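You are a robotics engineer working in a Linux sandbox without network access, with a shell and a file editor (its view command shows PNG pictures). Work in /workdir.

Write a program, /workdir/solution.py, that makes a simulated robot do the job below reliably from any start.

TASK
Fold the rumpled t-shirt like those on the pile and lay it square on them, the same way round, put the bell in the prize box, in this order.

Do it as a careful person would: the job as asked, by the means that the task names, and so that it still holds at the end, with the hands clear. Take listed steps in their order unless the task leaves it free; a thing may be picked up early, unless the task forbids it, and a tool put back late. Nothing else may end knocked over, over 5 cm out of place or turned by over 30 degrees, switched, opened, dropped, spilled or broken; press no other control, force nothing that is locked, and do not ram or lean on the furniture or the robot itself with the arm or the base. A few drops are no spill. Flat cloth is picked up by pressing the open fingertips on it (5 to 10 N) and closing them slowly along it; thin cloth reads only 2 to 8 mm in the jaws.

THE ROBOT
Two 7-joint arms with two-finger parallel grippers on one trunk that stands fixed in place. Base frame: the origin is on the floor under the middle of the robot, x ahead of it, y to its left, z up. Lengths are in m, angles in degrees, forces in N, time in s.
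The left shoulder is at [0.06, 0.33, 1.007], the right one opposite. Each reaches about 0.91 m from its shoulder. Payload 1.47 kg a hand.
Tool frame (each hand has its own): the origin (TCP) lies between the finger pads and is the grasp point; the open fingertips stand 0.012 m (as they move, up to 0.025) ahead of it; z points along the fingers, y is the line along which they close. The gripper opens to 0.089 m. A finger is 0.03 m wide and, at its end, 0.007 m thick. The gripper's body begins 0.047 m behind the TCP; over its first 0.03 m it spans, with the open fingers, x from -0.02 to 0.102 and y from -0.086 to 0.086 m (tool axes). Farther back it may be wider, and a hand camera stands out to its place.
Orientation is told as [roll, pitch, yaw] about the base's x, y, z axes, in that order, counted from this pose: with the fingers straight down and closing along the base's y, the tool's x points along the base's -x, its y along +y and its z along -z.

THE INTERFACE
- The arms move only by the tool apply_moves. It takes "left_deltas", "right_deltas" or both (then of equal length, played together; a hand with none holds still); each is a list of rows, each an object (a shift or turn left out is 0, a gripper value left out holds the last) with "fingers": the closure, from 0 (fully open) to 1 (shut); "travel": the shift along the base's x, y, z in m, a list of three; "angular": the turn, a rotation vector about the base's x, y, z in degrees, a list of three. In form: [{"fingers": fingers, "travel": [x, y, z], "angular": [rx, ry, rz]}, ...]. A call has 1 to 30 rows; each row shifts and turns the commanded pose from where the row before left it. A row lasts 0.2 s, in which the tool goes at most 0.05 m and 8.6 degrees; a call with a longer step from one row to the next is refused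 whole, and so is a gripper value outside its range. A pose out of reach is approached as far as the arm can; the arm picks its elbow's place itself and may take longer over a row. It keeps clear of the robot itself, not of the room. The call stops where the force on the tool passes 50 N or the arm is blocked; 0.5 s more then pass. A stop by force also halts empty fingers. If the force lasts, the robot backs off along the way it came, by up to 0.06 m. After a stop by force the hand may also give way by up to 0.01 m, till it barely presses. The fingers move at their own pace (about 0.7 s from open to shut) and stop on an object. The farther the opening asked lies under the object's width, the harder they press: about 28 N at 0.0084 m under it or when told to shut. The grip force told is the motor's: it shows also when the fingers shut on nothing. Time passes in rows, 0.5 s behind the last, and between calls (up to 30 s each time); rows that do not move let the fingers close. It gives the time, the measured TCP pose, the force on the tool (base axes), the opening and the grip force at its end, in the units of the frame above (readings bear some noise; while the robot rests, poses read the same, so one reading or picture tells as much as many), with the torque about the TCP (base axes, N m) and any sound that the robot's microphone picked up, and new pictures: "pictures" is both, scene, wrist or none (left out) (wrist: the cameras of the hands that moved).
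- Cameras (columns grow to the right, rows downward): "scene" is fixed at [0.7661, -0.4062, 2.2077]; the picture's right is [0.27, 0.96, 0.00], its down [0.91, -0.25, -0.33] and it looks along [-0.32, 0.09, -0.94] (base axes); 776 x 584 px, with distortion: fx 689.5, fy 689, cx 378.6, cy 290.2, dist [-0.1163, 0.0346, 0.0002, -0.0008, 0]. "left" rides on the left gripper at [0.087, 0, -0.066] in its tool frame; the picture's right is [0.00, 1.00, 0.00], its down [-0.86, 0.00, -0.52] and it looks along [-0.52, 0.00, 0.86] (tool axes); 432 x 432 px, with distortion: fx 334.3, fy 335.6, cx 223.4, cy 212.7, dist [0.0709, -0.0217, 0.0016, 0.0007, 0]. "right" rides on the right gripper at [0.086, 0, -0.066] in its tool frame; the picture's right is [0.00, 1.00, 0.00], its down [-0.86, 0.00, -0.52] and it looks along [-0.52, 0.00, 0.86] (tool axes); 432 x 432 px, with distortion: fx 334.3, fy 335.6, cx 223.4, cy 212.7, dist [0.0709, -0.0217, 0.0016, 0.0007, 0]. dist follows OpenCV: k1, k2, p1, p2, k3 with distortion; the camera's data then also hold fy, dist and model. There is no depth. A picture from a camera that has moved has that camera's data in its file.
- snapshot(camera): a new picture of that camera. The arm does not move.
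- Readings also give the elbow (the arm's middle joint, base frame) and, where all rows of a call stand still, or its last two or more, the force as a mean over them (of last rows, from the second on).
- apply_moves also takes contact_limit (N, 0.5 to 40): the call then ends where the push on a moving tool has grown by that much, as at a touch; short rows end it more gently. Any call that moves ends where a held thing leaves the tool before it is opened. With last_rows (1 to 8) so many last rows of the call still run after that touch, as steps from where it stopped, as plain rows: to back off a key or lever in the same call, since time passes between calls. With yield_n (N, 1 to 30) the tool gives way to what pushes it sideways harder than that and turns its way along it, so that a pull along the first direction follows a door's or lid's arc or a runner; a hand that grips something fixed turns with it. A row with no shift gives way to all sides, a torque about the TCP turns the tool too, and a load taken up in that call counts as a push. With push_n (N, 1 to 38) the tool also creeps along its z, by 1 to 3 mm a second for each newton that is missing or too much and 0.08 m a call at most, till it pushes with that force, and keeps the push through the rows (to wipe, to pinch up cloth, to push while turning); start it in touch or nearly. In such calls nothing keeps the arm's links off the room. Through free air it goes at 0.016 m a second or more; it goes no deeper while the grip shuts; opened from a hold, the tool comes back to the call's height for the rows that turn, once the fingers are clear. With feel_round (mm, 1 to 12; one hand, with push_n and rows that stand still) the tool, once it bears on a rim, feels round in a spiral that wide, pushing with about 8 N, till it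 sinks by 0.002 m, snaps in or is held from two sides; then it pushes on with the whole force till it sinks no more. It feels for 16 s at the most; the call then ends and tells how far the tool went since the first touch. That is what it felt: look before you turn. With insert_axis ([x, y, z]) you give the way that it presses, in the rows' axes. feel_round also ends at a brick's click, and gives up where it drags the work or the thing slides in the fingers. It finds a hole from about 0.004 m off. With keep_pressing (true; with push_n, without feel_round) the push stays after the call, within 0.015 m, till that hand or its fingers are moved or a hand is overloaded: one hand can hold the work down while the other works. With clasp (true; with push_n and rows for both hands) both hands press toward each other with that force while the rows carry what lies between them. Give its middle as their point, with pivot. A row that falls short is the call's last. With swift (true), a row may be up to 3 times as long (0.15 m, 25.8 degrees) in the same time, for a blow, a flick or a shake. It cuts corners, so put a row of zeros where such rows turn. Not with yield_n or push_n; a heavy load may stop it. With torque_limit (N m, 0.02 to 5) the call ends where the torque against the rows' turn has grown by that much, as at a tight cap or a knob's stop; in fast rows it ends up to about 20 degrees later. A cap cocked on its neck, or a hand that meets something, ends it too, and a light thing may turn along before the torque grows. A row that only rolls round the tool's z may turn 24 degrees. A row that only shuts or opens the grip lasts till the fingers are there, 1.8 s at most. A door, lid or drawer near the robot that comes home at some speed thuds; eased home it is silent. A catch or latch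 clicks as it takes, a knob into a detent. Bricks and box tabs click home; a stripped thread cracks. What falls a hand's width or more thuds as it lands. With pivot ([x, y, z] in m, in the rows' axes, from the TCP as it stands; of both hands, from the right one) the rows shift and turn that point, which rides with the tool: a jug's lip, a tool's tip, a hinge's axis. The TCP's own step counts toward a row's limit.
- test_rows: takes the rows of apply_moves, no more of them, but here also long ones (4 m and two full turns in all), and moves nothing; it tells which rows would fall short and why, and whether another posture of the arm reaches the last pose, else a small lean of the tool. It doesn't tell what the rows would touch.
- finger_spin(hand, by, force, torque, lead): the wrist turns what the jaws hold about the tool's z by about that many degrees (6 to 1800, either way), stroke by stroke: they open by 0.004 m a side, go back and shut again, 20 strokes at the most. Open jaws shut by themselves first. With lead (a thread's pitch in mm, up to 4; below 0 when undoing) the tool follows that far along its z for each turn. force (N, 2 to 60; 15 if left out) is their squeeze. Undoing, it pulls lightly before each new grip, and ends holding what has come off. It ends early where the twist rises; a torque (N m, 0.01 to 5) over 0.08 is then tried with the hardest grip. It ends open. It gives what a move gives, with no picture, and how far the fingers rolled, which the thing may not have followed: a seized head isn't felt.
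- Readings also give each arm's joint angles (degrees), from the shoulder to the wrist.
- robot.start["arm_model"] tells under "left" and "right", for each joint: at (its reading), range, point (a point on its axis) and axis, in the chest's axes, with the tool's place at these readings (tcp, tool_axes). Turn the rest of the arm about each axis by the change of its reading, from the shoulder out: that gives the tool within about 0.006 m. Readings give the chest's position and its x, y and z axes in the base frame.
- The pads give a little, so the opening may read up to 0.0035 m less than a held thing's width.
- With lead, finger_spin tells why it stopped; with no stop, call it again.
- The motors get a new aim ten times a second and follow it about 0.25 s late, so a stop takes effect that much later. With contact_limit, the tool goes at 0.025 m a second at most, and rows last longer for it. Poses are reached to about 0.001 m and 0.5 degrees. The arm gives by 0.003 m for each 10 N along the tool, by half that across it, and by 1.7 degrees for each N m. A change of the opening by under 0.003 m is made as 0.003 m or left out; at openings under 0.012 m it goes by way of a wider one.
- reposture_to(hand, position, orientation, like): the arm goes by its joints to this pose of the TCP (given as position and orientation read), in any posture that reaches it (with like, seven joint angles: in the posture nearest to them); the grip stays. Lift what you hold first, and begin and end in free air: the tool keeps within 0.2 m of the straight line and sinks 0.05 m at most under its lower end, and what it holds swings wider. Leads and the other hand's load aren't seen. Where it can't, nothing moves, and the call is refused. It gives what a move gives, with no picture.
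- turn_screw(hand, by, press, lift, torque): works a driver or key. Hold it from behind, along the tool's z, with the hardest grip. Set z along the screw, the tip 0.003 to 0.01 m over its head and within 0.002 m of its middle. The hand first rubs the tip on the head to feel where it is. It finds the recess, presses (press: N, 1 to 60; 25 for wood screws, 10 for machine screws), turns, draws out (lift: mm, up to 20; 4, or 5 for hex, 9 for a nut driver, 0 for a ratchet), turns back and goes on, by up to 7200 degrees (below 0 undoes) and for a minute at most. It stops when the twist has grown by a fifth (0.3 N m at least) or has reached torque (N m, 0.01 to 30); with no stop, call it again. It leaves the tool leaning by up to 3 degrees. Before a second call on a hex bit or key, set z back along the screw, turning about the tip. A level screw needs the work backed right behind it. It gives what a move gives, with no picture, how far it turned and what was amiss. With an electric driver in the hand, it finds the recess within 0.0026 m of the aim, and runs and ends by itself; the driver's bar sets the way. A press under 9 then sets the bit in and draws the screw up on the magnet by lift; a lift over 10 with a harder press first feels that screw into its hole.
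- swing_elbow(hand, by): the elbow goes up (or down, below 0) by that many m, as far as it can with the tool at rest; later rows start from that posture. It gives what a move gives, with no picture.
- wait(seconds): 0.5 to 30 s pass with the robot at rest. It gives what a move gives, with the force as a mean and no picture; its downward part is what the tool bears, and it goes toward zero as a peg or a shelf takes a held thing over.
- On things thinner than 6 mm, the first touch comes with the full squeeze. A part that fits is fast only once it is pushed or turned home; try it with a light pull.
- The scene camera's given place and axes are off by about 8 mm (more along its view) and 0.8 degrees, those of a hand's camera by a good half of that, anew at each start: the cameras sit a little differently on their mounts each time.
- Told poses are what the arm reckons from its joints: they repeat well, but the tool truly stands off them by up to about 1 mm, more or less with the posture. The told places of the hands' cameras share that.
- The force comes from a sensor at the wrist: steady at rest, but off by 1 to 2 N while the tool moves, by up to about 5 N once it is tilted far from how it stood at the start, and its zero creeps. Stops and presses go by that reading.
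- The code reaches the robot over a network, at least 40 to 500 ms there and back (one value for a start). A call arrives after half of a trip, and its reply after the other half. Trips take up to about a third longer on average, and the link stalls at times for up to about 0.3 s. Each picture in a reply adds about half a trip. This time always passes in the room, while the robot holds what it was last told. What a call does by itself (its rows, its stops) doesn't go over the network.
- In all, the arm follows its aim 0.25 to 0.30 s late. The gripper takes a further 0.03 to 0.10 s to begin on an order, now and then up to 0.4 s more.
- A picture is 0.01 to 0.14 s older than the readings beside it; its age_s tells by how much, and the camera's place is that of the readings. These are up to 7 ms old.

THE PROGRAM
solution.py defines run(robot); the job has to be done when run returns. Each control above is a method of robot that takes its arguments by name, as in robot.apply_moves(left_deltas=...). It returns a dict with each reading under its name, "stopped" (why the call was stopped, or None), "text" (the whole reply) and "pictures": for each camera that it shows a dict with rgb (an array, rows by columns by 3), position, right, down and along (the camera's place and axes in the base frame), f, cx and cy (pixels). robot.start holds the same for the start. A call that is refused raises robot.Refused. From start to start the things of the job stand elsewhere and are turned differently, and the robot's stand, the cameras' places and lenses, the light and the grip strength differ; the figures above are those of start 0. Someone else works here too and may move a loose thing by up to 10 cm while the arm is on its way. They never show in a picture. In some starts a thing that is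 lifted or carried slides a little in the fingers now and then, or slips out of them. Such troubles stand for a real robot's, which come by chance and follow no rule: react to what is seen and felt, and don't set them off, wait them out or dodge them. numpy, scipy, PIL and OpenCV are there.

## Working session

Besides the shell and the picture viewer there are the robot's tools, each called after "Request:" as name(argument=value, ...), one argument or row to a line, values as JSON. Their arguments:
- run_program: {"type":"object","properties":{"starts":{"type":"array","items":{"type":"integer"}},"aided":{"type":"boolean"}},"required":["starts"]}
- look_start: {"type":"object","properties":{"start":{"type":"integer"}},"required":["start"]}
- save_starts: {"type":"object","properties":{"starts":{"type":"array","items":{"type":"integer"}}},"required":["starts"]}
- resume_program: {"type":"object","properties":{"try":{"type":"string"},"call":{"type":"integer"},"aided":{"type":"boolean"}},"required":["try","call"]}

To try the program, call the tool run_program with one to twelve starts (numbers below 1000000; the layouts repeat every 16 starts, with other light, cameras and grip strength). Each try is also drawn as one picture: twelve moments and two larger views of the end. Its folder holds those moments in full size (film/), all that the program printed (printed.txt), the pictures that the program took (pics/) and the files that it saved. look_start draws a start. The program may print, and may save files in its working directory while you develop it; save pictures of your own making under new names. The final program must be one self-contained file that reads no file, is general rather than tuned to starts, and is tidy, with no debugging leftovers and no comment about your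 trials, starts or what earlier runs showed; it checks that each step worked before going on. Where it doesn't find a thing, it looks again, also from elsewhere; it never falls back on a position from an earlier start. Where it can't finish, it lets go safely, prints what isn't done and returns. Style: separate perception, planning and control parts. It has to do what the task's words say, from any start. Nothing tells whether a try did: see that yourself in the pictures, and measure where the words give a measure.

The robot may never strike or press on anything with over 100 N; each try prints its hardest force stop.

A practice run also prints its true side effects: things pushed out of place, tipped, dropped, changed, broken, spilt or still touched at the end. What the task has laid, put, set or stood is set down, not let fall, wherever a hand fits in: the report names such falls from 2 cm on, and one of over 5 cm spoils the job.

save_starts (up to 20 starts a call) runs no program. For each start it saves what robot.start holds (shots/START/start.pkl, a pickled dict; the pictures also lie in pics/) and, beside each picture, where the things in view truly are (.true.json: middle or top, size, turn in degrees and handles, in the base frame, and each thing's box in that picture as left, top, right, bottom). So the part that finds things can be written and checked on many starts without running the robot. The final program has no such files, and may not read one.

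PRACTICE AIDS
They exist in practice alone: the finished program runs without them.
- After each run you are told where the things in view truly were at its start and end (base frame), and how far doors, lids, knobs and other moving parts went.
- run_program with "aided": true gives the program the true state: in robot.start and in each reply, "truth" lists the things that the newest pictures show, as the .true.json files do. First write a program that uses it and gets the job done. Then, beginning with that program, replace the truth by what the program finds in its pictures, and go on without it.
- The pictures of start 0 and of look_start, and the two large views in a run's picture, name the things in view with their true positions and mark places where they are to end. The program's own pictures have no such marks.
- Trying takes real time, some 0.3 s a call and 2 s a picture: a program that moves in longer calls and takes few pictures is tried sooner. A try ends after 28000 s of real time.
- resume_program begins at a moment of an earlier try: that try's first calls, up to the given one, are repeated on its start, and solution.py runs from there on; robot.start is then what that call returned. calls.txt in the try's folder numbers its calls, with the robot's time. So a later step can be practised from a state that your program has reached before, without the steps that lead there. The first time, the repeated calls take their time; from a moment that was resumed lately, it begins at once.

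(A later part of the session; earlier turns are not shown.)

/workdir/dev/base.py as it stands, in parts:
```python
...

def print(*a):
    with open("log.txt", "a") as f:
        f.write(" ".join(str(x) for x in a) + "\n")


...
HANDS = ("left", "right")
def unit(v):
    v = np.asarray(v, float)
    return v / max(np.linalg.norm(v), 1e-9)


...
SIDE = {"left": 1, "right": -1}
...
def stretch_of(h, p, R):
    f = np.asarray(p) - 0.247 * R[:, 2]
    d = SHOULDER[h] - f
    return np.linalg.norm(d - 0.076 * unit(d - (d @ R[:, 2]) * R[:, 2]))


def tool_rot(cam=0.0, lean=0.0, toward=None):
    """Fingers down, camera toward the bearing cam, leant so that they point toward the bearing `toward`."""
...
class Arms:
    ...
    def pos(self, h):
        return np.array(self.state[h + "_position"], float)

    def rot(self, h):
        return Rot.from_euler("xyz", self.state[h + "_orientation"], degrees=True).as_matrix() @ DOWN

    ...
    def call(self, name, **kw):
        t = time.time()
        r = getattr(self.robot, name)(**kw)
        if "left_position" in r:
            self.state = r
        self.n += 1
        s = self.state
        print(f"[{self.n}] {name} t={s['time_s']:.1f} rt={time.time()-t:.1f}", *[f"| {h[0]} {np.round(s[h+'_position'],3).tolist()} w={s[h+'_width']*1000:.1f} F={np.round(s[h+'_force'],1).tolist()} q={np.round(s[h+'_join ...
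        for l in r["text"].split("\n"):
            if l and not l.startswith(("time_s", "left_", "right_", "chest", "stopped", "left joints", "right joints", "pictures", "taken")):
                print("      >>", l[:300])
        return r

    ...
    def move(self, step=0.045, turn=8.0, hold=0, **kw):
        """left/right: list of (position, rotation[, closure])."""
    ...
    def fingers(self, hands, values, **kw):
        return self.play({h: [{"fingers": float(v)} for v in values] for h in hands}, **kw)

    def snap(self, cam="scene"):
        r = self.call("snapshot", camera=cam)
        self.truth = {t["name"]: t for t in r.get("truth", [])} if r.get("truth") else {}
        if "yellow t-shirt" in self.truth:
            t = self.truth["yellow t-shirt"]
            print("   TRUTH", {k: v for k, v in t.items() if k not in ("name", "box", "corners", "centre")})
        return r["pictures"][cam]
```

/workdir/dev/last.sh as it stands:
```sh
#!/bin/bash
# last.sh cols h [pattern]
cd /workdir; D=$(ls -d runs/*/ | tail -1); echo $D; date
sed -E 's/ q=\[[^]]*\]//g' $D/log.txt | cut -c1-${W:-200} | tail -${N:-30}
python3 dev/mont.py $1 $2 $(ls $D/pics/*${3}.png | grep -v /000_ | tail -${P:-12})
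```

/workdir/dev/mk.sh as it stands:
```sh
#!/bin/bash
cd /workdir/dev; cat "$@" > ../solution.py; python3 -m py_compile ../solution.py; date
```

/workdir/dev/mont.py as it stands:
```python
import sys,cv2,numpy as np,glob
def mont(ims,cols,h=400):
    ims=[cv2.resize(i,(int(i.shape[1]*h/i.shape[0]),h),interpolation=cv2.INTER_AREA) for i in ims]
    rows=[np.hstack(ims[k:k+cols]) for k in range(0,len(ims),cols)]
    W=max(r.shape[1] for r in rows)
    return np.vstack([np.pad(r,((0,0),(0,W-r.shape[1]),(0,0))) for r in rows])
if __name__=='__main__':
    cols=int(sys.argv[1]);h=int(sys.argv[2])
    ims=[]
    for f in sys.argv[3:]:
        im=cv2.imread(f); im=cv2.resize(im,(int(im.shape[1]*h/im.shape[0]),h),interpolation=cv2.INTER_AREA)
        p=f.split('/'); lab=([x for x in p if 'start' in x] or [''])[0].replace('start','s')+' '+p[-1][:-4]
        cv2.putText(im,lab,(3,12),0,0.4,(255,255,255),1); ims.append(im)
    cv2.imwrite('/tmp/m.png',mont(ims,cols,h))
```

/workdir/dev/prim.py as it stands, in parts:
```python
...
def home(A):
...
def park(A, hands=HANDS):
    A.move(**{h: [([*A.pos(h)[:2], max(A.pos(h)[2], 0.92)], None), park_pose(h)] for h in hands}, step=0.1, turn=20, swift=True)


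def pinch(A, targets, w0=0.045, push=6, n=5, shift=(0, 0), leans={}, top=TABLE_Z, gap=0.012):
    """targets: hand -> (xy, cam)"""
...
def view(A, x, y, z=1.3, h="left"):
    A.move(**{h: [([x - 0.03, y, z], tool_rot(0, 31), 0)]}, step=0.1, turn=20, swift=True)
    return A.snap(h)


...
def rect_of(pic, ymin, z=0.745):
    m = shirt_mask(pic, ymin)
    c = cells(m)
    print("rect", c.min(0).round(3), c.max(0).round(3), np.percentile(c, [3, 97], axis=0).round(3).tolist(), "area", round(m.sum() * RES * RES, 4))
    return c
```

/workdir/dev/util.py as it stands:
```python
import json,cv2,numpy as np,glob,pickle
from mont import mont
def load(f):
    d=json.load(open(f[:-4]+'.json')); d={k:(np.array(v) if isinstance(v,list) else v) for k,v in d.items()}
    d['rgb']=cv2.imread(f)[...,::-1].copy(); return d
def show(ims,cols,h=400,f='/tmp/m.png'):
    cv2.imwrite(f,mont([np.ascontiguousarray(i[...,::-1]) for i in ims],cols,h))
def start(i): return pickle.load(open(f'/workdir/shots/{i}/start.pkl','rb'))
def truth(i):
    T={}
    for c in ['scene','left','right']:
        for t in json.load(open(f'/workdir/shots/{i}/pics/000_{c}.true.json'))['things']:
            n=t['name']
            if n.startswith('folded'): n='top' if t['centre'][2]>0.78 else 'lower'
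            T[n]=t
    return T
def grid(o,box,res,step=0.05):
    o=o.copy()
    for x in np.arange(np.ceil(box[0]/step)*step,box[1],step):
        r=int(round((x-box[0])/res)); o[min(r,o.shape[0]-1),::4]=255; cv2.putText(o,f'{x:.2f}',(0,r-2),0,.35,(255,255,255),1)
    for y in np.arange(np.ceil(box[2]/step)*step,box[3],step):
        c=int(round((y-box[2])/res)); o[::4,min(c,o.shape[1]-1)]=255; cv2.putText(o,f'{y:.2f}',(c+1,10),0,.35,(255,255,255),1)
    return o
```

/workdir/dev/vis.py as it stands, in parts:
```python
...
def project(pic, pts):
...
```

```bash
cd /workdir; N=24 W=170 P=5 dev/last.sh 5 360
```

```text
runs/009_start3/
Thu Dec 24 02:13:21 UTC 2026
pinch right [0.576 0.073] 0 0
[1] apply_moves t=174.0 rt=10.3 | l [0.25, 0.657, 1.108] w=88.5 F=[0.0, 0.0, -0.3] | r [0.575, 0.071, 0.775] w=49.5 F=[0.1, -0.2, 0.1] 
[2] apply_moves t=176.9 rt=20.3 | l [0.25, 0.657, 1.108] w=88.7 F=[-0.1, 0.1, -0.3] | r [0.576, 0.074, 0.768] w=4.5 F=[0.3, -1.0, 7.7] 
[3] apply_moves t=182.5 rt=29.5 | l [0.498, 0.251, 1.0] w=88.5 F=[0.1, 0.2, -0.3] | r [0.575, -0.052, 1.073] w=4.5 F=[0.2, 0.1, -0.6] 
[4] snapshot t=182.5 rt=2.0 | l [0.498, 0.251, 1.0] w=88.5 F=[0.1, 0.2, -0.3] | r [0.575, -0.052, 1.073] w=4.5 F=[0.2, 0.1, -0.6] 
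   TRUTH {'top_z': 1.072, 'own_corners': [[0.535, -0.121, 0.807], [0.611, -0.098, 0.805], [0.564, -0.073, 0.802], [0.485, -0.051, 0.827]], 'lies_open': 0.13, 'neck': [0.5
[5] snapshot t=182.5 rt=3.1 | l [0.498, 0.251, 1.0] w=88.5 F=[0.1, 0.2, -0.3] | r [0.575, -0.052, 1.073] w=4.5 F=[0.2, 0.1, -0.6] 
   TRUTH {'top_z': 1.072, 'own_corners': [[0.532, -0.128, 0.809], [0.61, -0.103, 0.806], [0.563, -0.081, 0.803], [0.49, -0.05, 0.826]], 'lies_open': 0.13, 'neck': [0.576,
[6] apply_moves t=187.3 rt=21.6 | l [0.45, -0.1, 1.05] w=88.5 F=[0.2, 0.3, -0.2] | r [0.66, -0.404, 1.081] w=4.0 F=[0.4, 0.1, -0.7] 
[7] snapshot t=187.3 rt=2.7 | l [0.45, -0.1, 1.05] w=88.5 F=[0.2, 0.3, -0.2] | r [0.66, -0.404, 1.081] w=4.0 F=[0.4, 0.1, -0.7] 
   TRUTH {'top_z': 1.078, 'own_corners': [[0.6, -0.374, 0.807], [0.611, -0.438, 0.813], [0.648, -0.415, 0.805], [0.673, -0.321, 0.827]], 'lies_open': 0.12, 'neck': [0.674
[8] apply_moves t=191.6 rt=33.3 | l [0.45, -0.1, 1.05] w=88.5 F=[0.0, 0.3, -0.1] | r [0.441, -0.405, 0.834] w=4.0 F=[2.3, 0.3, 2.9] 
[9] snapshot t=191.6 rt=3.2 | l [0.45, -0.1, 1.05] w=88.5 F=[0.0, 0.3, -0.1] | r [0.441, -0.405, 0.834] w=4.0 F=[2.3, 0.3, 2.9] 
   TRUTH {'top_z': 0.858, 'own_corners': [[0.583, -0.385, 0.8], [0.591, -0.448, 0.801], [0.648, -0.414, 0.799], [0.664, -0.301, 0.792]], 'lies_open': 0.24, 'neck': [0.655
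[10] apply_moves t=193.4 rt=7.7 | l [0.45, -0.1, 1.05] w=88.5 F=[0.0, 0.3, -0.1] | r [0.439, -0.406, 0.833] w=26.0 F=[-0.1, -0.1, 0.7] 
[11] apply_moves t=194.9 rt=9.7 | l [0.45, -0.1, 1.05] w=88.5 F=[-0.1, 0.3, -0.3] | r [0.4, -0.404, 0.855] w=26.5 F=[0.5, 0.0, 0.2] 
[12] apply_moves t=196.8 rt=8.7 | l [0.45, -0.1, 1.05] w=88.5 F=[0.1, 0.3, -0.2] | r [0.511, -0.406, 1.151] w=88.7 F=[0.5, -0.1, 0.4] 
[13] snapshot t=196.8 rt=1.6 | l [0.45, -0.1, 1.05] w=88.5 F=[0.1, 0.3, -0.2] | r [0.511, -0.406, 1.151] w=88.7 F=[0.5, -0.1, 0.4] 
   TRUTH {'top_z': 0.858, 'own_corners': [[0.584, -0.385, 0.8], [0.589, -0.449, 0.801], [0.647, -0.415, 0.799], [0.664, -0.301, 0.79]], 'lies_open': 0.25, 'neck': [0.65, 
```

View /tmp/m.png

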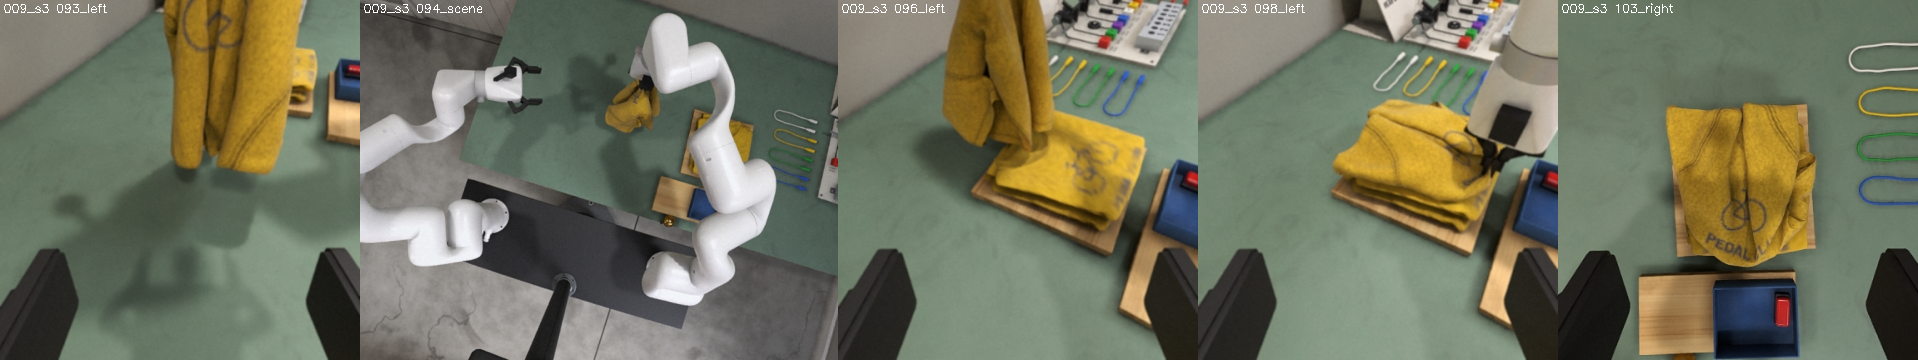

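```bash
cd /workdir/dev
cat > e7.py <<'EOF'

def run(robot):
    A = Arms(robot)
    home(A)
    def rep():
        r = A.call("snapshot", camera="scene")
        for t in r["truth"]:
            if "folded" in t["name"] or "t-shirt board" in t["name"]: print(t)
    rep()
    R = tool_rot(-90, 25, 90)
    A.move(right=[([0.548, -0.56, 0.9], R, 0), ([0.548, -0.56, 0.765], R)])
    A.snap("right")
    A.move(right=[([0.548, -0.5, 0.765], R)], step=0.005, contact_limit=15)
    rep()
    A.move(right=[([0.548, -0.3, 0.765], R)], step=0.005, contact_limit=10)
    A.snap("right")
    rep()
EOF
./mk.sh base.py vis.py prim.py e7.py
```

```text
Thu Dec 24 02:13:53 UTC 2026
```

Request:
run_program(
  starts=[3],
  aided=true,
)

```text
start 3: the program ran to its end; ended at 32 s after 12 calls; force stops 0; side effects: club board was pushed out of place; club board is still touched; picture: runs/010_start3/film.png
truly, at the start (base frame, m): yellow t-shirt middle [0.567, 0.306, 0.775], its own corners (two of the hem, then the upper outer ends) [[0.521, 0.259, 0.741], [0.549, 0.323, 0.741], [0.669, 0.341, 0.741], [0.604, 0.281, 0.741]], the middle of its top edge [0.59, 0.292, 0.816], 17% lying open; bell middle [0.231, -0.294, 0.756], turned 121.0 degrees; club box top [0.323, -0.421, 0.761], turned -89.0 degrees; prize board middle [0.322, -0.358, 0.748], turned -89.0 degrees; folded yellow t-shirt middle [0.542, -0.405, 0.788], turned -86.0 degrees; folded yellow t-shirt middle [0.554, -0.398, 0.767], turned -89.0 degrees; prize box middle [0.323, -0.421, 0.774], turned -89.0 degrees; t-shirt board middle [0.548, -0.402, 0.748], turned -87.0 degrees; red reflector middle [0.334, -0.466, 0.772], turned -3.0 degrees
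truly, at the end (base frame, m): yellow t-shirt middle [0.567, 0.306, 0.775], its own corners (two of the hem, then the upper outer ends) [[0.521, 0.259, 0.741], [0.549, 0.323, 0.741], [0.669, 0.341, 0.741], [0.604, 0.281, 0.741]], the middle of its top edge [0.59, 0.292, 0.816], 17% lying open; bell middle [0.231, -0.294, 0.756], turned 121.0 degrees; club box top [0.323, -0.421, 0.761], turned -89.0 degrees; folded yellow t-shirt middle [0.548, -0.325, 0.788], turned -86.0 degrees; t-shirt board middle [0.553, -0.322, 0.748], turned -87.0 degrees; folded yellow t-shirt middle [0.56, -0.317, 0.767], turned -88.0 degrees; red reflector middle [0.334, -0.466, 0.772], turned -3.0 degrees; prize box middle [0.323, -0.421, 0.774], turned -89.0 degrees; blue lead middle [0.526, -0.676, 0.743]; green lead middle [0.603, -0.675, 0.743]; prize board middle [0.322, -0.358, 0.748], turned -89.0 degrees; yellow lead middle [0.682, -0.676, 0.743]; white lead middle [0.759, -0.66, 0.743]; blue plug middle [0.545, -0.771, 0.746], turned 0.0 degrees; green plug middle [0.583, -0.771, 0.746], turned 0.0 degrees; green plug middle [0.623, -0.77, 0.746], turned 0.0 degrees
```

```bash
cd /workdir; N=19 W=220 P=4 dev/last.sh 5 360
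```

```text
runs/010_start3/
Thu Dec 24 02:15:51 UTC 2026
[2] reposture_to t=10.5 rt=5.9 | l [0.25, 0.659, 1.107] w=88.7 F=[0.0, -0.1, -0.1] | r [0.434, -0.162, 1.012] w=88.7 F=[0.0, 0.0, 0.4] 
[3] apply_moves t=15.3 rt=4.6 | l [0.25, 0.659, 1.107] w=88.7 F=[0.0, 0.0, -0.2] | r [0.433, -0.162, 1.1] w=88.7 F=[-0.1, -0.1, -0.3] 
[4] reposture_to t=18.7 rt=3.6 | l [0.25, 0.659, 1.107] w=88.7 F=[0.0, -0.1, -0.1] | r [0.25, -0.659, 1.107] w=88.7 F=[0.1, 0.2, 0.0] 
[5] snapshot t=18.7 rt=1.6 | l [0.25, 0.659, 1.107] w=88.7 F=[0.0, -0.1, -0.1] | r [0.25, -0.659, 1.107] w=88.7 F=[0.1, 0.2, 0.0] 
[6] apply_moves t=23.3 rt=3.4 | l [0.25, 0.659, 1.107] w=88.7 F=[0.0, -0.1, -0.1] | r [0.548, -0.561, 0.766] w=88.7 F=[0.0, -0.2, 0.1] 
[7] snapshot t=23.3 rt=1.1 | l [0.25, 0.659, 1.107] w=88.7 F=[0.0, -0.1, -0.1] | r [0.548, -0.561, 0.766] w=88.7 F=[0.0, -0.2, 0.1] 
   TRUTH {'top_z': 0.842, 'own_corners': [[0.521, 0.259, 0.741], [0.549, 0.323, 0.741], [0.669, 0.341, 0.741], [0.604, 0.281, 0.741]], 'lies_open': 0.17, 'neck': [0.59, 0.292, 0.816]}
[8] apply_moves t=27.2 rt=4.5 | l [0.25, 0.659, 1.107] w=88.7 F=[-0.1, 0.0, -0.1] | r [0.549, -0.506, 0.768] w=89.5 F=[-0.2, -8.2, 3.9] 
[9] snapshot t=27.2 rt=2.6 | l [0.25, 0.659, 1.107] w=88.7 F=[-0.1, 0.0, -0.1] | r [0.549, -0.506, 0.768] w=89.5 F=[-0.2, -8.2, 3.9] 
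{'name': 'folded yellow t-shirt', 'centre': [0.548, -0.383, 0.788], 'size': [0.215, 0.244, 0.021], 'yaw': -87.0, 'tilt': 0, 'foot_top_z': [0.778, 0.798]}
{'name': 't-shirt board', 'centre': [0.553, -0.38, 0.748], 'size': [0.24, 0.25, 0.017], 'yaw': -89.0, 'tilt': 0, 'foot_top_z': [0.74, 0.757]}
{'name': 'folded yellow t-shirt', 'centre': [0.557, -0.377, 0.767], 'size': [0.215, 0.244, 0.021], 'yaw': -90.0, 'tilt': 0, 'foot_top_z': [0.755, 0.779]}
[10] apply_moves t=31.3 rt=7.3 | l [0.25, 0.659, 1.107] w=88.7 F=[-0.1, 0.2, -0.2] | r [0.55, -0.445, 0.769] w=89.2 F=[0.7, -0.4, 2.6] stopped in row 14 (right hand): the force on the tool changed by as much as was asked
[11] snapshot t=31.3 rt=1.4 | l [0.25, 0.659, 1.107] w=88.7 F=[-0.1, 0.2, -0.2] | r [0.55, -0.445, 0.769] w=89.2 F=[0.7, -0.4, 2.6] 
   TRUTH {'top_z': 0.842, 'own_corners': [[0.521, 0.259, 0.741], [0.549, 0.323, 0.741], [0.669, 0.341, 0.741], [0.604, 0.281, 0.741]], 'lies_open': 0.17, 'neck': [0.59, 0.292, 0.816]}
[12] snapshot t=31.3 rt=2.5 | l [0.25, 0.659, 1.107] w=88.7 F=[-0.1, 0.2, -0.2] | r [0.55, -0.445, 0.769] w=89.2 F=[0.7, -0.4, 2.6] 
{'name': 'folded yellow t-shirt', 'centre': [0.548, -0.325, 0.788], 'size': [0.215, 0.244, 0.021], 'yaw': -86.0, 'tilt': 0, 'foot_top_z': [0.778, 0.798]}
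{'name': 't-shirt board', 'centre': [0.553, -0.322, 0.748], 'size': [0.24, 0.25, 0.017], 'yaw': -87.0, 'tilt': 0, 'foot_top_z': [0.74, 0.757]}
{'name': 'folded yellow t-shirt', 'centre': [0.56, -0.317, 0.767], 'size': [0.215, 0.244, 0.021], 'yaw': -88.0, 'tilt': 0, 'foot_top_z': [0.755, 0.779]}
```

View /tmp/m.png

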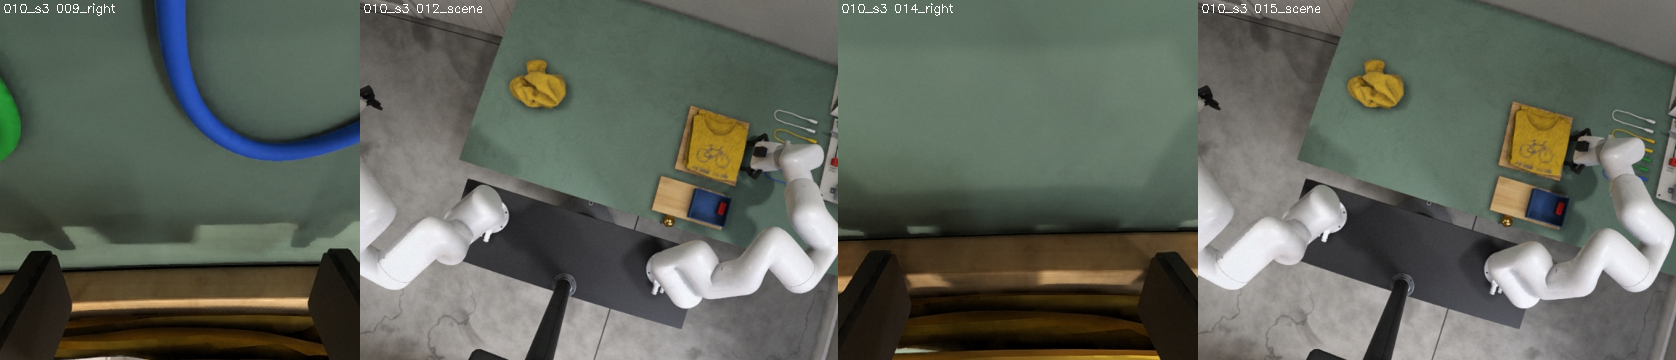

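```bash
cd /workdir/dev
cat >> prim.py <<'EOF'


def rolled(h, p, R0, axis, want=0.0, limit=0.625):
    best = None
    for a in sorted(range(-90, 91, 3), key=lambda a: abs(a - want)):
        R = Rot.from_rotvec(np.array([axis[0], axis[1], 0]) * np.radians(a)).as_matrix() @ R0
        q = np.asarray(p) - R[:, 2] * 0.024
        s = stretch_of(h, q, R)
        if best is None or s < best[0]:
            best = (s, q, R, a)
        if s < limit:
            break
    print("rolled", h, best[3], round(best[0], 3))
    return best[1], best[2]
EOF
cat > e8.py <<'EOF'

def run(robot):
    A = Arms(robot)
    y = 0.07
    pinch(A, {"left": ((0.51, y), 0), "right": ((0.654, y), 0)}, w0=0.05, leans={"left": 30}, push=8)
    T = {h: A.pos(h) + A.rot(h)[:, 2] * 0.024 for h in HANDS}
    R0 = {h: A.rot(h) for h in HANDS}
    mid = (T["left"] + T["right"]) / 2
    def bar(c, turn, roll, grow=0.006):
        Z = Rot.from_euler("z", turn, degrees=True).as_matrix()
        ax = Z @ unit(T["right"] - T["left"])
        return {h: rolled(h, np.array(c) + Z @ (T[h] - mid) - ax * SIDE[h] * grow / 2, Z @ R0[h], ax, roll) for h in HANDS}
    def go(keys, **kw):
        A.move(**{h: [k[h] for k in keys] for h in HANDS}, **kw)
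    go([bar([0.575, 0.06, 0.85], 0, 0), bar([0.56, 0.04, 1.01], 0, 10)], step=0.03)
    A.snap("left")
    go([bar([0.6, 0.02, 1.01], -45, 30), bar([0.68, 0.0, 1.01], -90, 40)], step=0.03, turn=6, hold=2)
    A.snap("left"); A.snap("scene")
    go([bar([0.66, 0.0, 0.975], -90, 40), bar([0.46, 0.0, 0.79], -90, 30), bar([0.42, 0.0, 0.765], -90, 20)], step=0.025)
    A.fingers(HANDS, [0.7])
    go([bar([0.39, 0.0, 0.79], -90, 20)], step=0.02)
    park(A)
    rect_of(view(A, 0.52, 0.0, 1.1), -0.25)
EOF
./mk.sh base.py vis.py prim.py e8.py
```

```text
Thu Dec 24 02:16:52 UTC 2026
```

Request:
resume_program(
  try="008_start3",
  call=60,
  aided=true,
)

```text
start 3: the program ran to its end; ended at 201 s after 13 calls; force stops 0; side effects: none; picture: runs/011_start3/film.png
truly, at the start (base frame, m): yellow t-shirt middle [0.567, 0.306, 0.775], its own corners (two of the hem, then the upper outer ends) [[0.521, 0.259, 0.741], [0.549, 0.323, 0.741], [0.669, 0.341, 0.741], [0.604, 0.281, 0.741]], the middle of its top edge [0.59, 0.292, 0.816], 17% lying open; bell middle [0.231, -0.294, 0.756], turned 121.0 degrees; club box top [0.323, -0.421, 0.761], turned -89.0 degrees; prize board middle [0.322, -0.358, 0.748], turned -89.0 degrees; folded yellow t-shirt middle [0.542, -0.405, 0.788], turned -86.0 degrees; folded yellow t-shirt middle [0.554, -0.398, 0.767], turned -89.0 degrees; prize box middle [0.323, -0.421, 0.774], turned -89.0 degrees; t-shirt board middle [0.548, -0.402, 0.748], turned -87.0 degrees; red reflector middle [0.334, -0.466, 0.772], turned -3.0 degrees
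truly, at the end (base frame, m): yellow t-shirt middle [0.514, 0.004, 0.755], its own corners (two of the hem, then the upper outer ends) [[0.599, 0.07, 0.746], [0.6, -0.066, 0.743], [0.554, -0.009, 0.748], [0.55, 0.048, 0.745]], the middle of its top edge [0.644, -0.01, 0.742], 30% lying open; bell middle [0.231, -0.294, 0.756], turned 121.0 degrees; club box top [0.323, -0.421, 0.761], turned -89.0 degrees; red reflector middle [0.334, -0.466, 0.772], turned -3.0 degrees; prize box middle [0.323, -0.421, 0.774], turned -89.0 degrees
```

```bash
cd /workdir; N=50 W=190 P=4 dev/last.sh 5 400 | grep -v -e rolled -e snapshot
```

```text
runs/011_start3/
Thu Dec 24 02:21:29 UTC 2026
pinch left [0.51 0.07] 0 30
pinch right [0.654 0.07 ] 0 3
[1] apply_moves t=173.8 rt=7.4 | l [0.494, 0.069, 0.777] w=50.8 F=[-0.2, 0.2, -0.1] | r [0.651, 0.07, 0.775] w=49.5 F=[0.1, -0.2, 0.0] 
[2] apply_moves t=176.8 rt=22.9 | l [0.501, 0.069, 0.771] w=4.5 F=[-1.0, 1.3, 9.6] | r [0.654, 0.072, 0.77] w=6.7 F=[0.5, 0.1, 7.9] 
[3] apply_moves t=180.5 rt=27.2 | l [0.472, 0.037, 1.027] w=4.5 F=[0.0, -0.2, -0.5] | r [0.631, 0.035, 1.023] w=6.0 F=[0.1, -0.1, 0.2] 
   TRUTH {'top_z': 1.026, 'own_corners': [[0.485, 0.022, 0.785], [0.615, 0.027, 0.783], [0.563, 0.038, 0.846], [0.514, 0.022, 0.834]], 'lies_open': 0.12, 'neck': [0.565, 0.086, 0.777]}
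[5] apply_moves t=186.4 rt=53.3 | l [0.664, 0.085, 1.03] w=4.0 F=[-0.1, 0.1, -0.7] | r [0.665, -0.073, 1.025] w=6.0 F=[0.8, -0.1, -0.5] 
   TRUTH {'top_z': 1.03, 'own_corners': [[0.673, 0.074, 0.79], [0.671, -0.057, 0.789], [0.682, -0.001, 0.854], [0.67, 0.048, 0.841]], 'lies_open': 0.12, 'neck': [0.735, 0.001, 0.79]}
   TRUTH {'top_z': 1.03, 'own_corners': [[0.67, 0.074, 0.79], [0.669, -0.057, 0.789], [0.681, -0.001, 0.854], [0.668, 0.048, 0.841]], 'lies_open': 0.12, 'neck': [0.733, 0.001, 0.789]}
[8] apply_moves t=191.8 rt=56.9 | l [0.411, 0.086, 0.787] w=3.5 F=[0.4, 0.2, 0.2] | r [0.412, -0.073, 0.785] w=6.0 F=[1.2, -0.1, 0.2] 
[9] apply_moves t=193.1 rt=11.4 | l [0.411, 0.086, 0.787] w=26.7 F=[-0.1, 0.2, -0.1] | r [0.412, -0.073, 0.785] w=26.7 F=[0.7, -0.2, -0.2] 
[10] apply_moves t=194.3 rt=8.6 | l [0.381, 0.086, 0.812] w=26.7 F=[0.2, 0.0, -0.1] | r [0.382, -0.074, 0.809] w=26.7 F=[0.0, -0.3, 0.3] 
[11] apply_moves t=197.5 rt=4.4 | l [0.251, 0.659, 1.108] w=26.7 F=[0.0, 0.1, -0.3] | r [0.25, -0.658, 1.108] w=26.7 F=[0.2, 0.1, 0.2] 
[12] apply_moves t=199.9 rt=4.8 | l [0.488, -0.001, 1.098] w=88.7 F=[0.4, -0.1, -0.4] | r [0.25, -0.658, 1.108] w=26.7 F=[-0.1, -0.1, 0.7] 
   TRUTH {'top_z': 0.783, 'own_corners': [[0.599, 0.07, 0.746], [0.6, -0.066, 0.743], [0.554, -0.009, 0.748], [0.55, 0.048, 0.745]], 'lies_open': 0.3, 'neck': [0.644, -0.01, 0.742]}
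rect [ 0.39  -0.124] [0.654 0.118] [[0.404, -0.11], [0.636, 0.104]] area 0.0561
```

View /tmp/m.png

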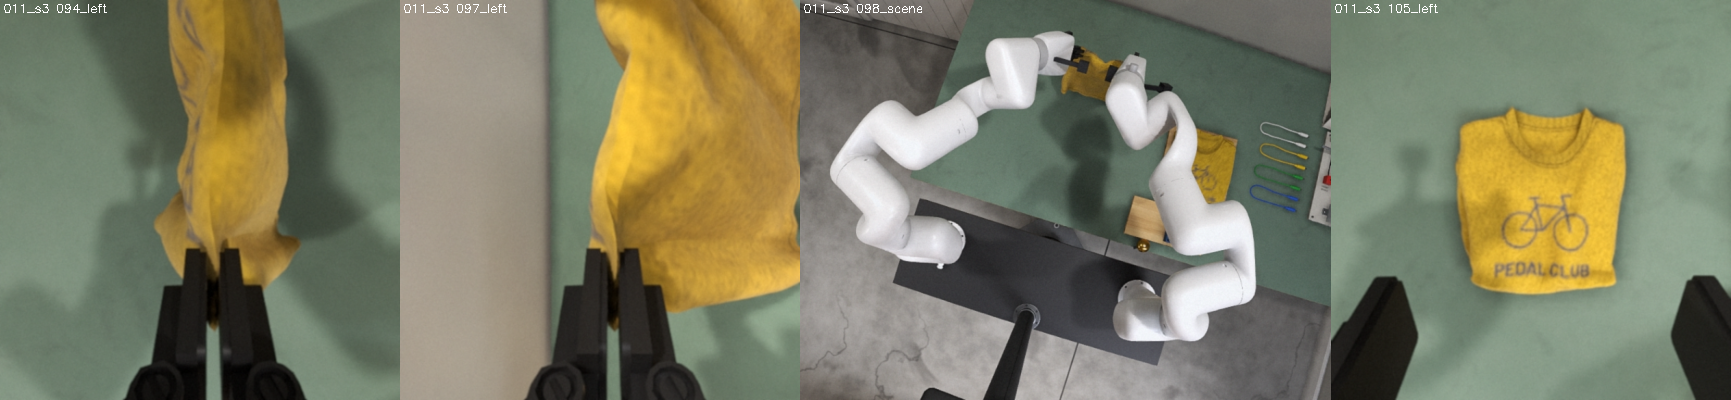

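```bash
cd /workdir/dev
cat > e9.py <<'EOF'

def run(robot):
    A = Arms(robot)
    home(A)
    for l, r in [([[0.3,-0.3,0],[0.1,-0.3,-0.2]], [[0.3,0.3,0],[0,0,0]]), ([[0.3,-0.3,0],[0.5,-0.3,-0.2],[-0.5,0,0]], [[0.3,0.3,0],[0,0,0],[0,0,0]]), ([[0.3,-0.3,0],[0,-0.35,0]], [[0.3,0.3,0],[0,0.35,0]]), ([[0,-0.6,0]],[[0,0,0]])]:
        t=time.time()
        res = robot.test_rows(left_deltas=[{"travel": x} for x in l], right_deltas=[{"travel": x} for x in r])
        print(round(time.time()-t,2), {k: v for k, v in res.items() if k != "truth"})
EOF
./mk.sh base.py vis.py prim.py e9.py
```

```text
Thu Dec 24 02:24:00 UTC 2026
```

Request:
run_program(
  starts=[0],
  aided=true,
)

```text
start 0: the program ran to its end; ended at 13 s after 8 calls; force stops 0; side effects: none; picture: runs/012_start0/film.png
truly, at the start (base frame, m): yellow t-shirt middle [0.58, 0.052, 0.775], its own corners (two of the hem, then the upper outer ends) [[0.515, 0.042, 0.741], [0.576, 0.076, 0.741], [0.682, 0.017, 0.741], [0.594, 0.009, 0.741]], the middle of its top edge [0.59, 0.027, 0.816], 17% lying open; bell middle [0.301, -0.515, 0.754], turned 15.0 degrees; club box top [0.304, -0.769, 0.761], turned -92.0 degrees; prize box middle [0.304, -0.769, 0.774], turned -92.0 degrees; red reflector middle [0.312, -0.815, 0.772], turned -6.0 degrees; prize board middle [0.305, -0.706, 0.748], turned -92.0 degrees
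truly, at the end (base frame, m): yellow t-shirt middle [0.58, 0.052, 0.775], its own corners (two of the hem, then the upper outer ends) [[0.515, 0.042, 0.741], [0.576, 0.076, 0.741], [0.682, 0.017, 0.741], [0.594, 0.009, 0.741]], the middle of its top edge [0.59, 0.027, 0.816], 17% lying open; bell middle [0.301, -0.515, 0.754], turned 15.0 degrees; club box top [0.304, -0.769, 0.761], turned -92.0 degrees; prize box middle [0.304, -0.769, 0.774], turned -92.0 degrees; prize board middle [0.305, -0.706, 0.748], turned -92.0 degrees; red reflector middle [0.312, -0.815, 0.772], turned -6.0 degrees; folded yellow t-shirt middle [0.548, -0.731, 0.788], turned -86.0 degrees
```

```bash
cd /workdir; cut -c1-900 runs/012_start0/log.txt; cd dev; python3 - <<'EOF'
exec(open('base.py').read().replace('def print','def _p')+open('vis.py').read())
from util import *
for i in range(16):
    s=start(i);T=truth(i)
    out=[]
    for c in('scene','right'):
        p=s['pictures'][c]
        def col(P):
            u=project(p,np.array([P]))[0].astype(int)
            if not(3<u[0]<p['rgb'].shape[1]-3 and 3<u[1]<p['rgb'].shape[0]-3): return None
            return np.median(p['rgb'][u[1]-3:u[1]+4,u[0]-3:u[0]+4].reshape(-1,3),0).astype(int).tolist()
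        b=np.array(T['prize board']['centre'])
        out+=[col(b+[.15,.25,-.008]),col(b+[0.03,.04,.009]),col(b+[.27,.04,.05])]
    print(i,*out,np.round(s['left_joint angles'])[[0,2,6]],np.round(s['right_joint angles'])[[0,2,6]])
EOF
```

```text
[1] apply_moves t=4.3 rt=6.0 | l [0.462, -0.018, 1.1] w=88.7 F=[-0.3, -0.2, 0.1] q=[34, 12, 8, 81, -2, 88, 1] | r [0.069, -0.731, 1.04] w=88.7 F=[0.0, 0.0, 0.0] q=[-88, -15, -1, 121, 0, 74, 91] 
[2] reposture_to t=7.8 rt=5.0 | l [0.251, 0.659, 1.106] w=88.7 F=[0.1, -0.6, 0.3] q=[-57, -18, -2, 113, -1, 86, 1] | r [0.069, -0.73, 1.04] w=88.7 F=[0.1, 0.0, -0.1] q=[-88, -15, -1, 121, 0, 74, 91] 
[3] apply_moves t=10.8 rt=5.3 | l [0.251, 0.659, 1.106] w=88.7 F=[0.0, -0.7, 0.5] q=[-57, -18, -2, 113, -1, 86, 1] | r [0.068, -0.73, 1.1] w=88.7 F=[-0.1, 0.0, 0.2] q=[-74, -15, -12, 110, -3, 84, 3] 
[4] reposture_to t=12.1 rt=1.8 | l [0.251, 0.659, 1.106] w=88.7 F=[0.4, -0.9, 0.2] q=[-57, -18, -2, 113, -1, 86, 1] | r [0.251, -0.658, 1.107] w=88.7 F=[0.3, 0.5, 0.7] q=[-57, -19, -2, 113, -1, 86, 1] 
0.49 {'stopped': None, 'text': 'every row is in reach', 'every row is in reach': '', 'pictures': {}}
1.55 {'stopped': None, 'text': 'left hand would fall short: row 2, 3 (row 2: the arm is stretched; short by 0.411 m and 0.0 degrees; another posture of the arm reaches the last pose)', 'left hand would fall short': 'row 2, 3 (row 2: the arm is stretched; short by 0.411 m and 0.0 degrees; another posture of the arm reaches the last pose)', 'pictures': {}}
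3.24 {'stopped': None, 'text': 'left hand would fall short: row 2 (row 2: the arm would meet the other arm; short by 0.036 m and 0.0 degrees; another posture of the arm reaches the last pose)\nright hand would fall short: row 2 (row 2: the arm would meet the other arm; short by 0.025 m and 0.0 degrees; another posture of the arm reaches the last pose)', 'left hand would fall short': 'row 2 (row 2: the arm would meet the other arm; short by 0.036 m and 0.0 degrees; another posture of the arm reaches the last pose)', 'right hand would fall short': 'row 2 (row 2: the arm would meet the other arm; short by 0.025 m and 0.0 degrees; another posture of the arm reaches the last pose)', 'pictures': {}}
0.42 {'stopped': None, 'text': 'every row is in reach', 'every row is in reach': '', 'pictures': {}}
0 [130, 145, 123] [254, 205, 141] [224, 171, 41] [44, 40, 38] [227, 179, 114] [203, 159, 65] [  25.   18. -136.] [-88.  -1.  91.]
1 [114, 113, 83] [200, 140, 78] [192, 130, 23] [126, 138, 107] [218, 172, 106] [201, 153, 43] [ 106.  -81. -150.] [  60.  -20. -139.]
2 [98, 108, 85] [153, 112, 69] [173, 124, 25] [99, 109, 85] [203, 154, 93] [182, 134, 45] [  43.    4. -133.] [-63.  30. 138.]
3 [70, 84, 74] [162, 132, 90] [219, 218, 220] [84, 97, 82] [226, 183, 125] [197, 154, 49] [ 120.  -97. -153.] [  83.  -51. -140.]
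4 [79, 88, 72] [174, 130, 78] [88, 61, 39] [65, 75, 61] None [188, 139, 36] [-54.  29. 150.] [  40.    5. -134.]
5 [53, 61, 50] [195, 149, 89] [157, 113, 24] [62, 74, 62] None [183, 141, 44] [  29.    3. -148.] [  64.  -51. -156.]
6 [104, 114, 92] [233, 182, 118] [108, 115, 89] [107, 128, 110] [224, 188, 126] [146, 108, 53] [  25.   18. -137.] [-61.  30. 144.]
7 [107, 126, 108] [188, 155, 104] [123, 95, 33] [146, 170, 144] [239, 198, 134] [245, 197, 71] [  54.  -17. -141.] [  79.  -48. -138.]
8 [117, 130, 103] [171, 134, 84] [167, 128, 33] [135, 154, 124] [255, 216, 151] [211, 168, 53] [  26.   13. -142.] [  68.  -57. -157.]
9 [48, 58, 53] [134, 102, 70] [121, 117, 111] [86, 102, 91] None [220, 171, 56] [  30.  -19. -165.] [  83.  -50. -142.]
10 [138, 157, 129] [249, 203, 137] [207, 160, 37] [131, 150, 127] [219, 180, 119] [202, 162, 51] [  53.  -42. -159.] [  56.  -17. -140.]
11 [55, 61, 47] [216, 169, 105] [213, 197, 178] [71, 81, 60] None [234, 183, 50] [  36.  -16. -158.] [  83.  -51. -141.]
12 [119, 125, 100] [171, 120, 75] [168, 116, 28] [97, 105, 84] [159, 120, 75] [178, 131, 36] [  65.  -35. -144.] [  24.   12. -144.]
13 [110, 113, 90] [201, 146, 91] [155, 103, 20] [108, 124, 104] [186, 151, 97] [125, 92, 32] [  40.  -14. -153.] [  84.  -48. -140.]
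14 [111, 117, 86] [30, 28, 25] [169, 121, 23] [125, 130, 95] [207, 155, 87] [169, 121, 37] [  62.  -24. -138.] [  37.   -8. -150.]
15 [91, 98, 74] [195, 147, 87] [211, 149, 26] [123, 134, 103] [250, 192, 119] [234, 172, 54] [-62.  46. 160.] [  38.    3. -139.]
```

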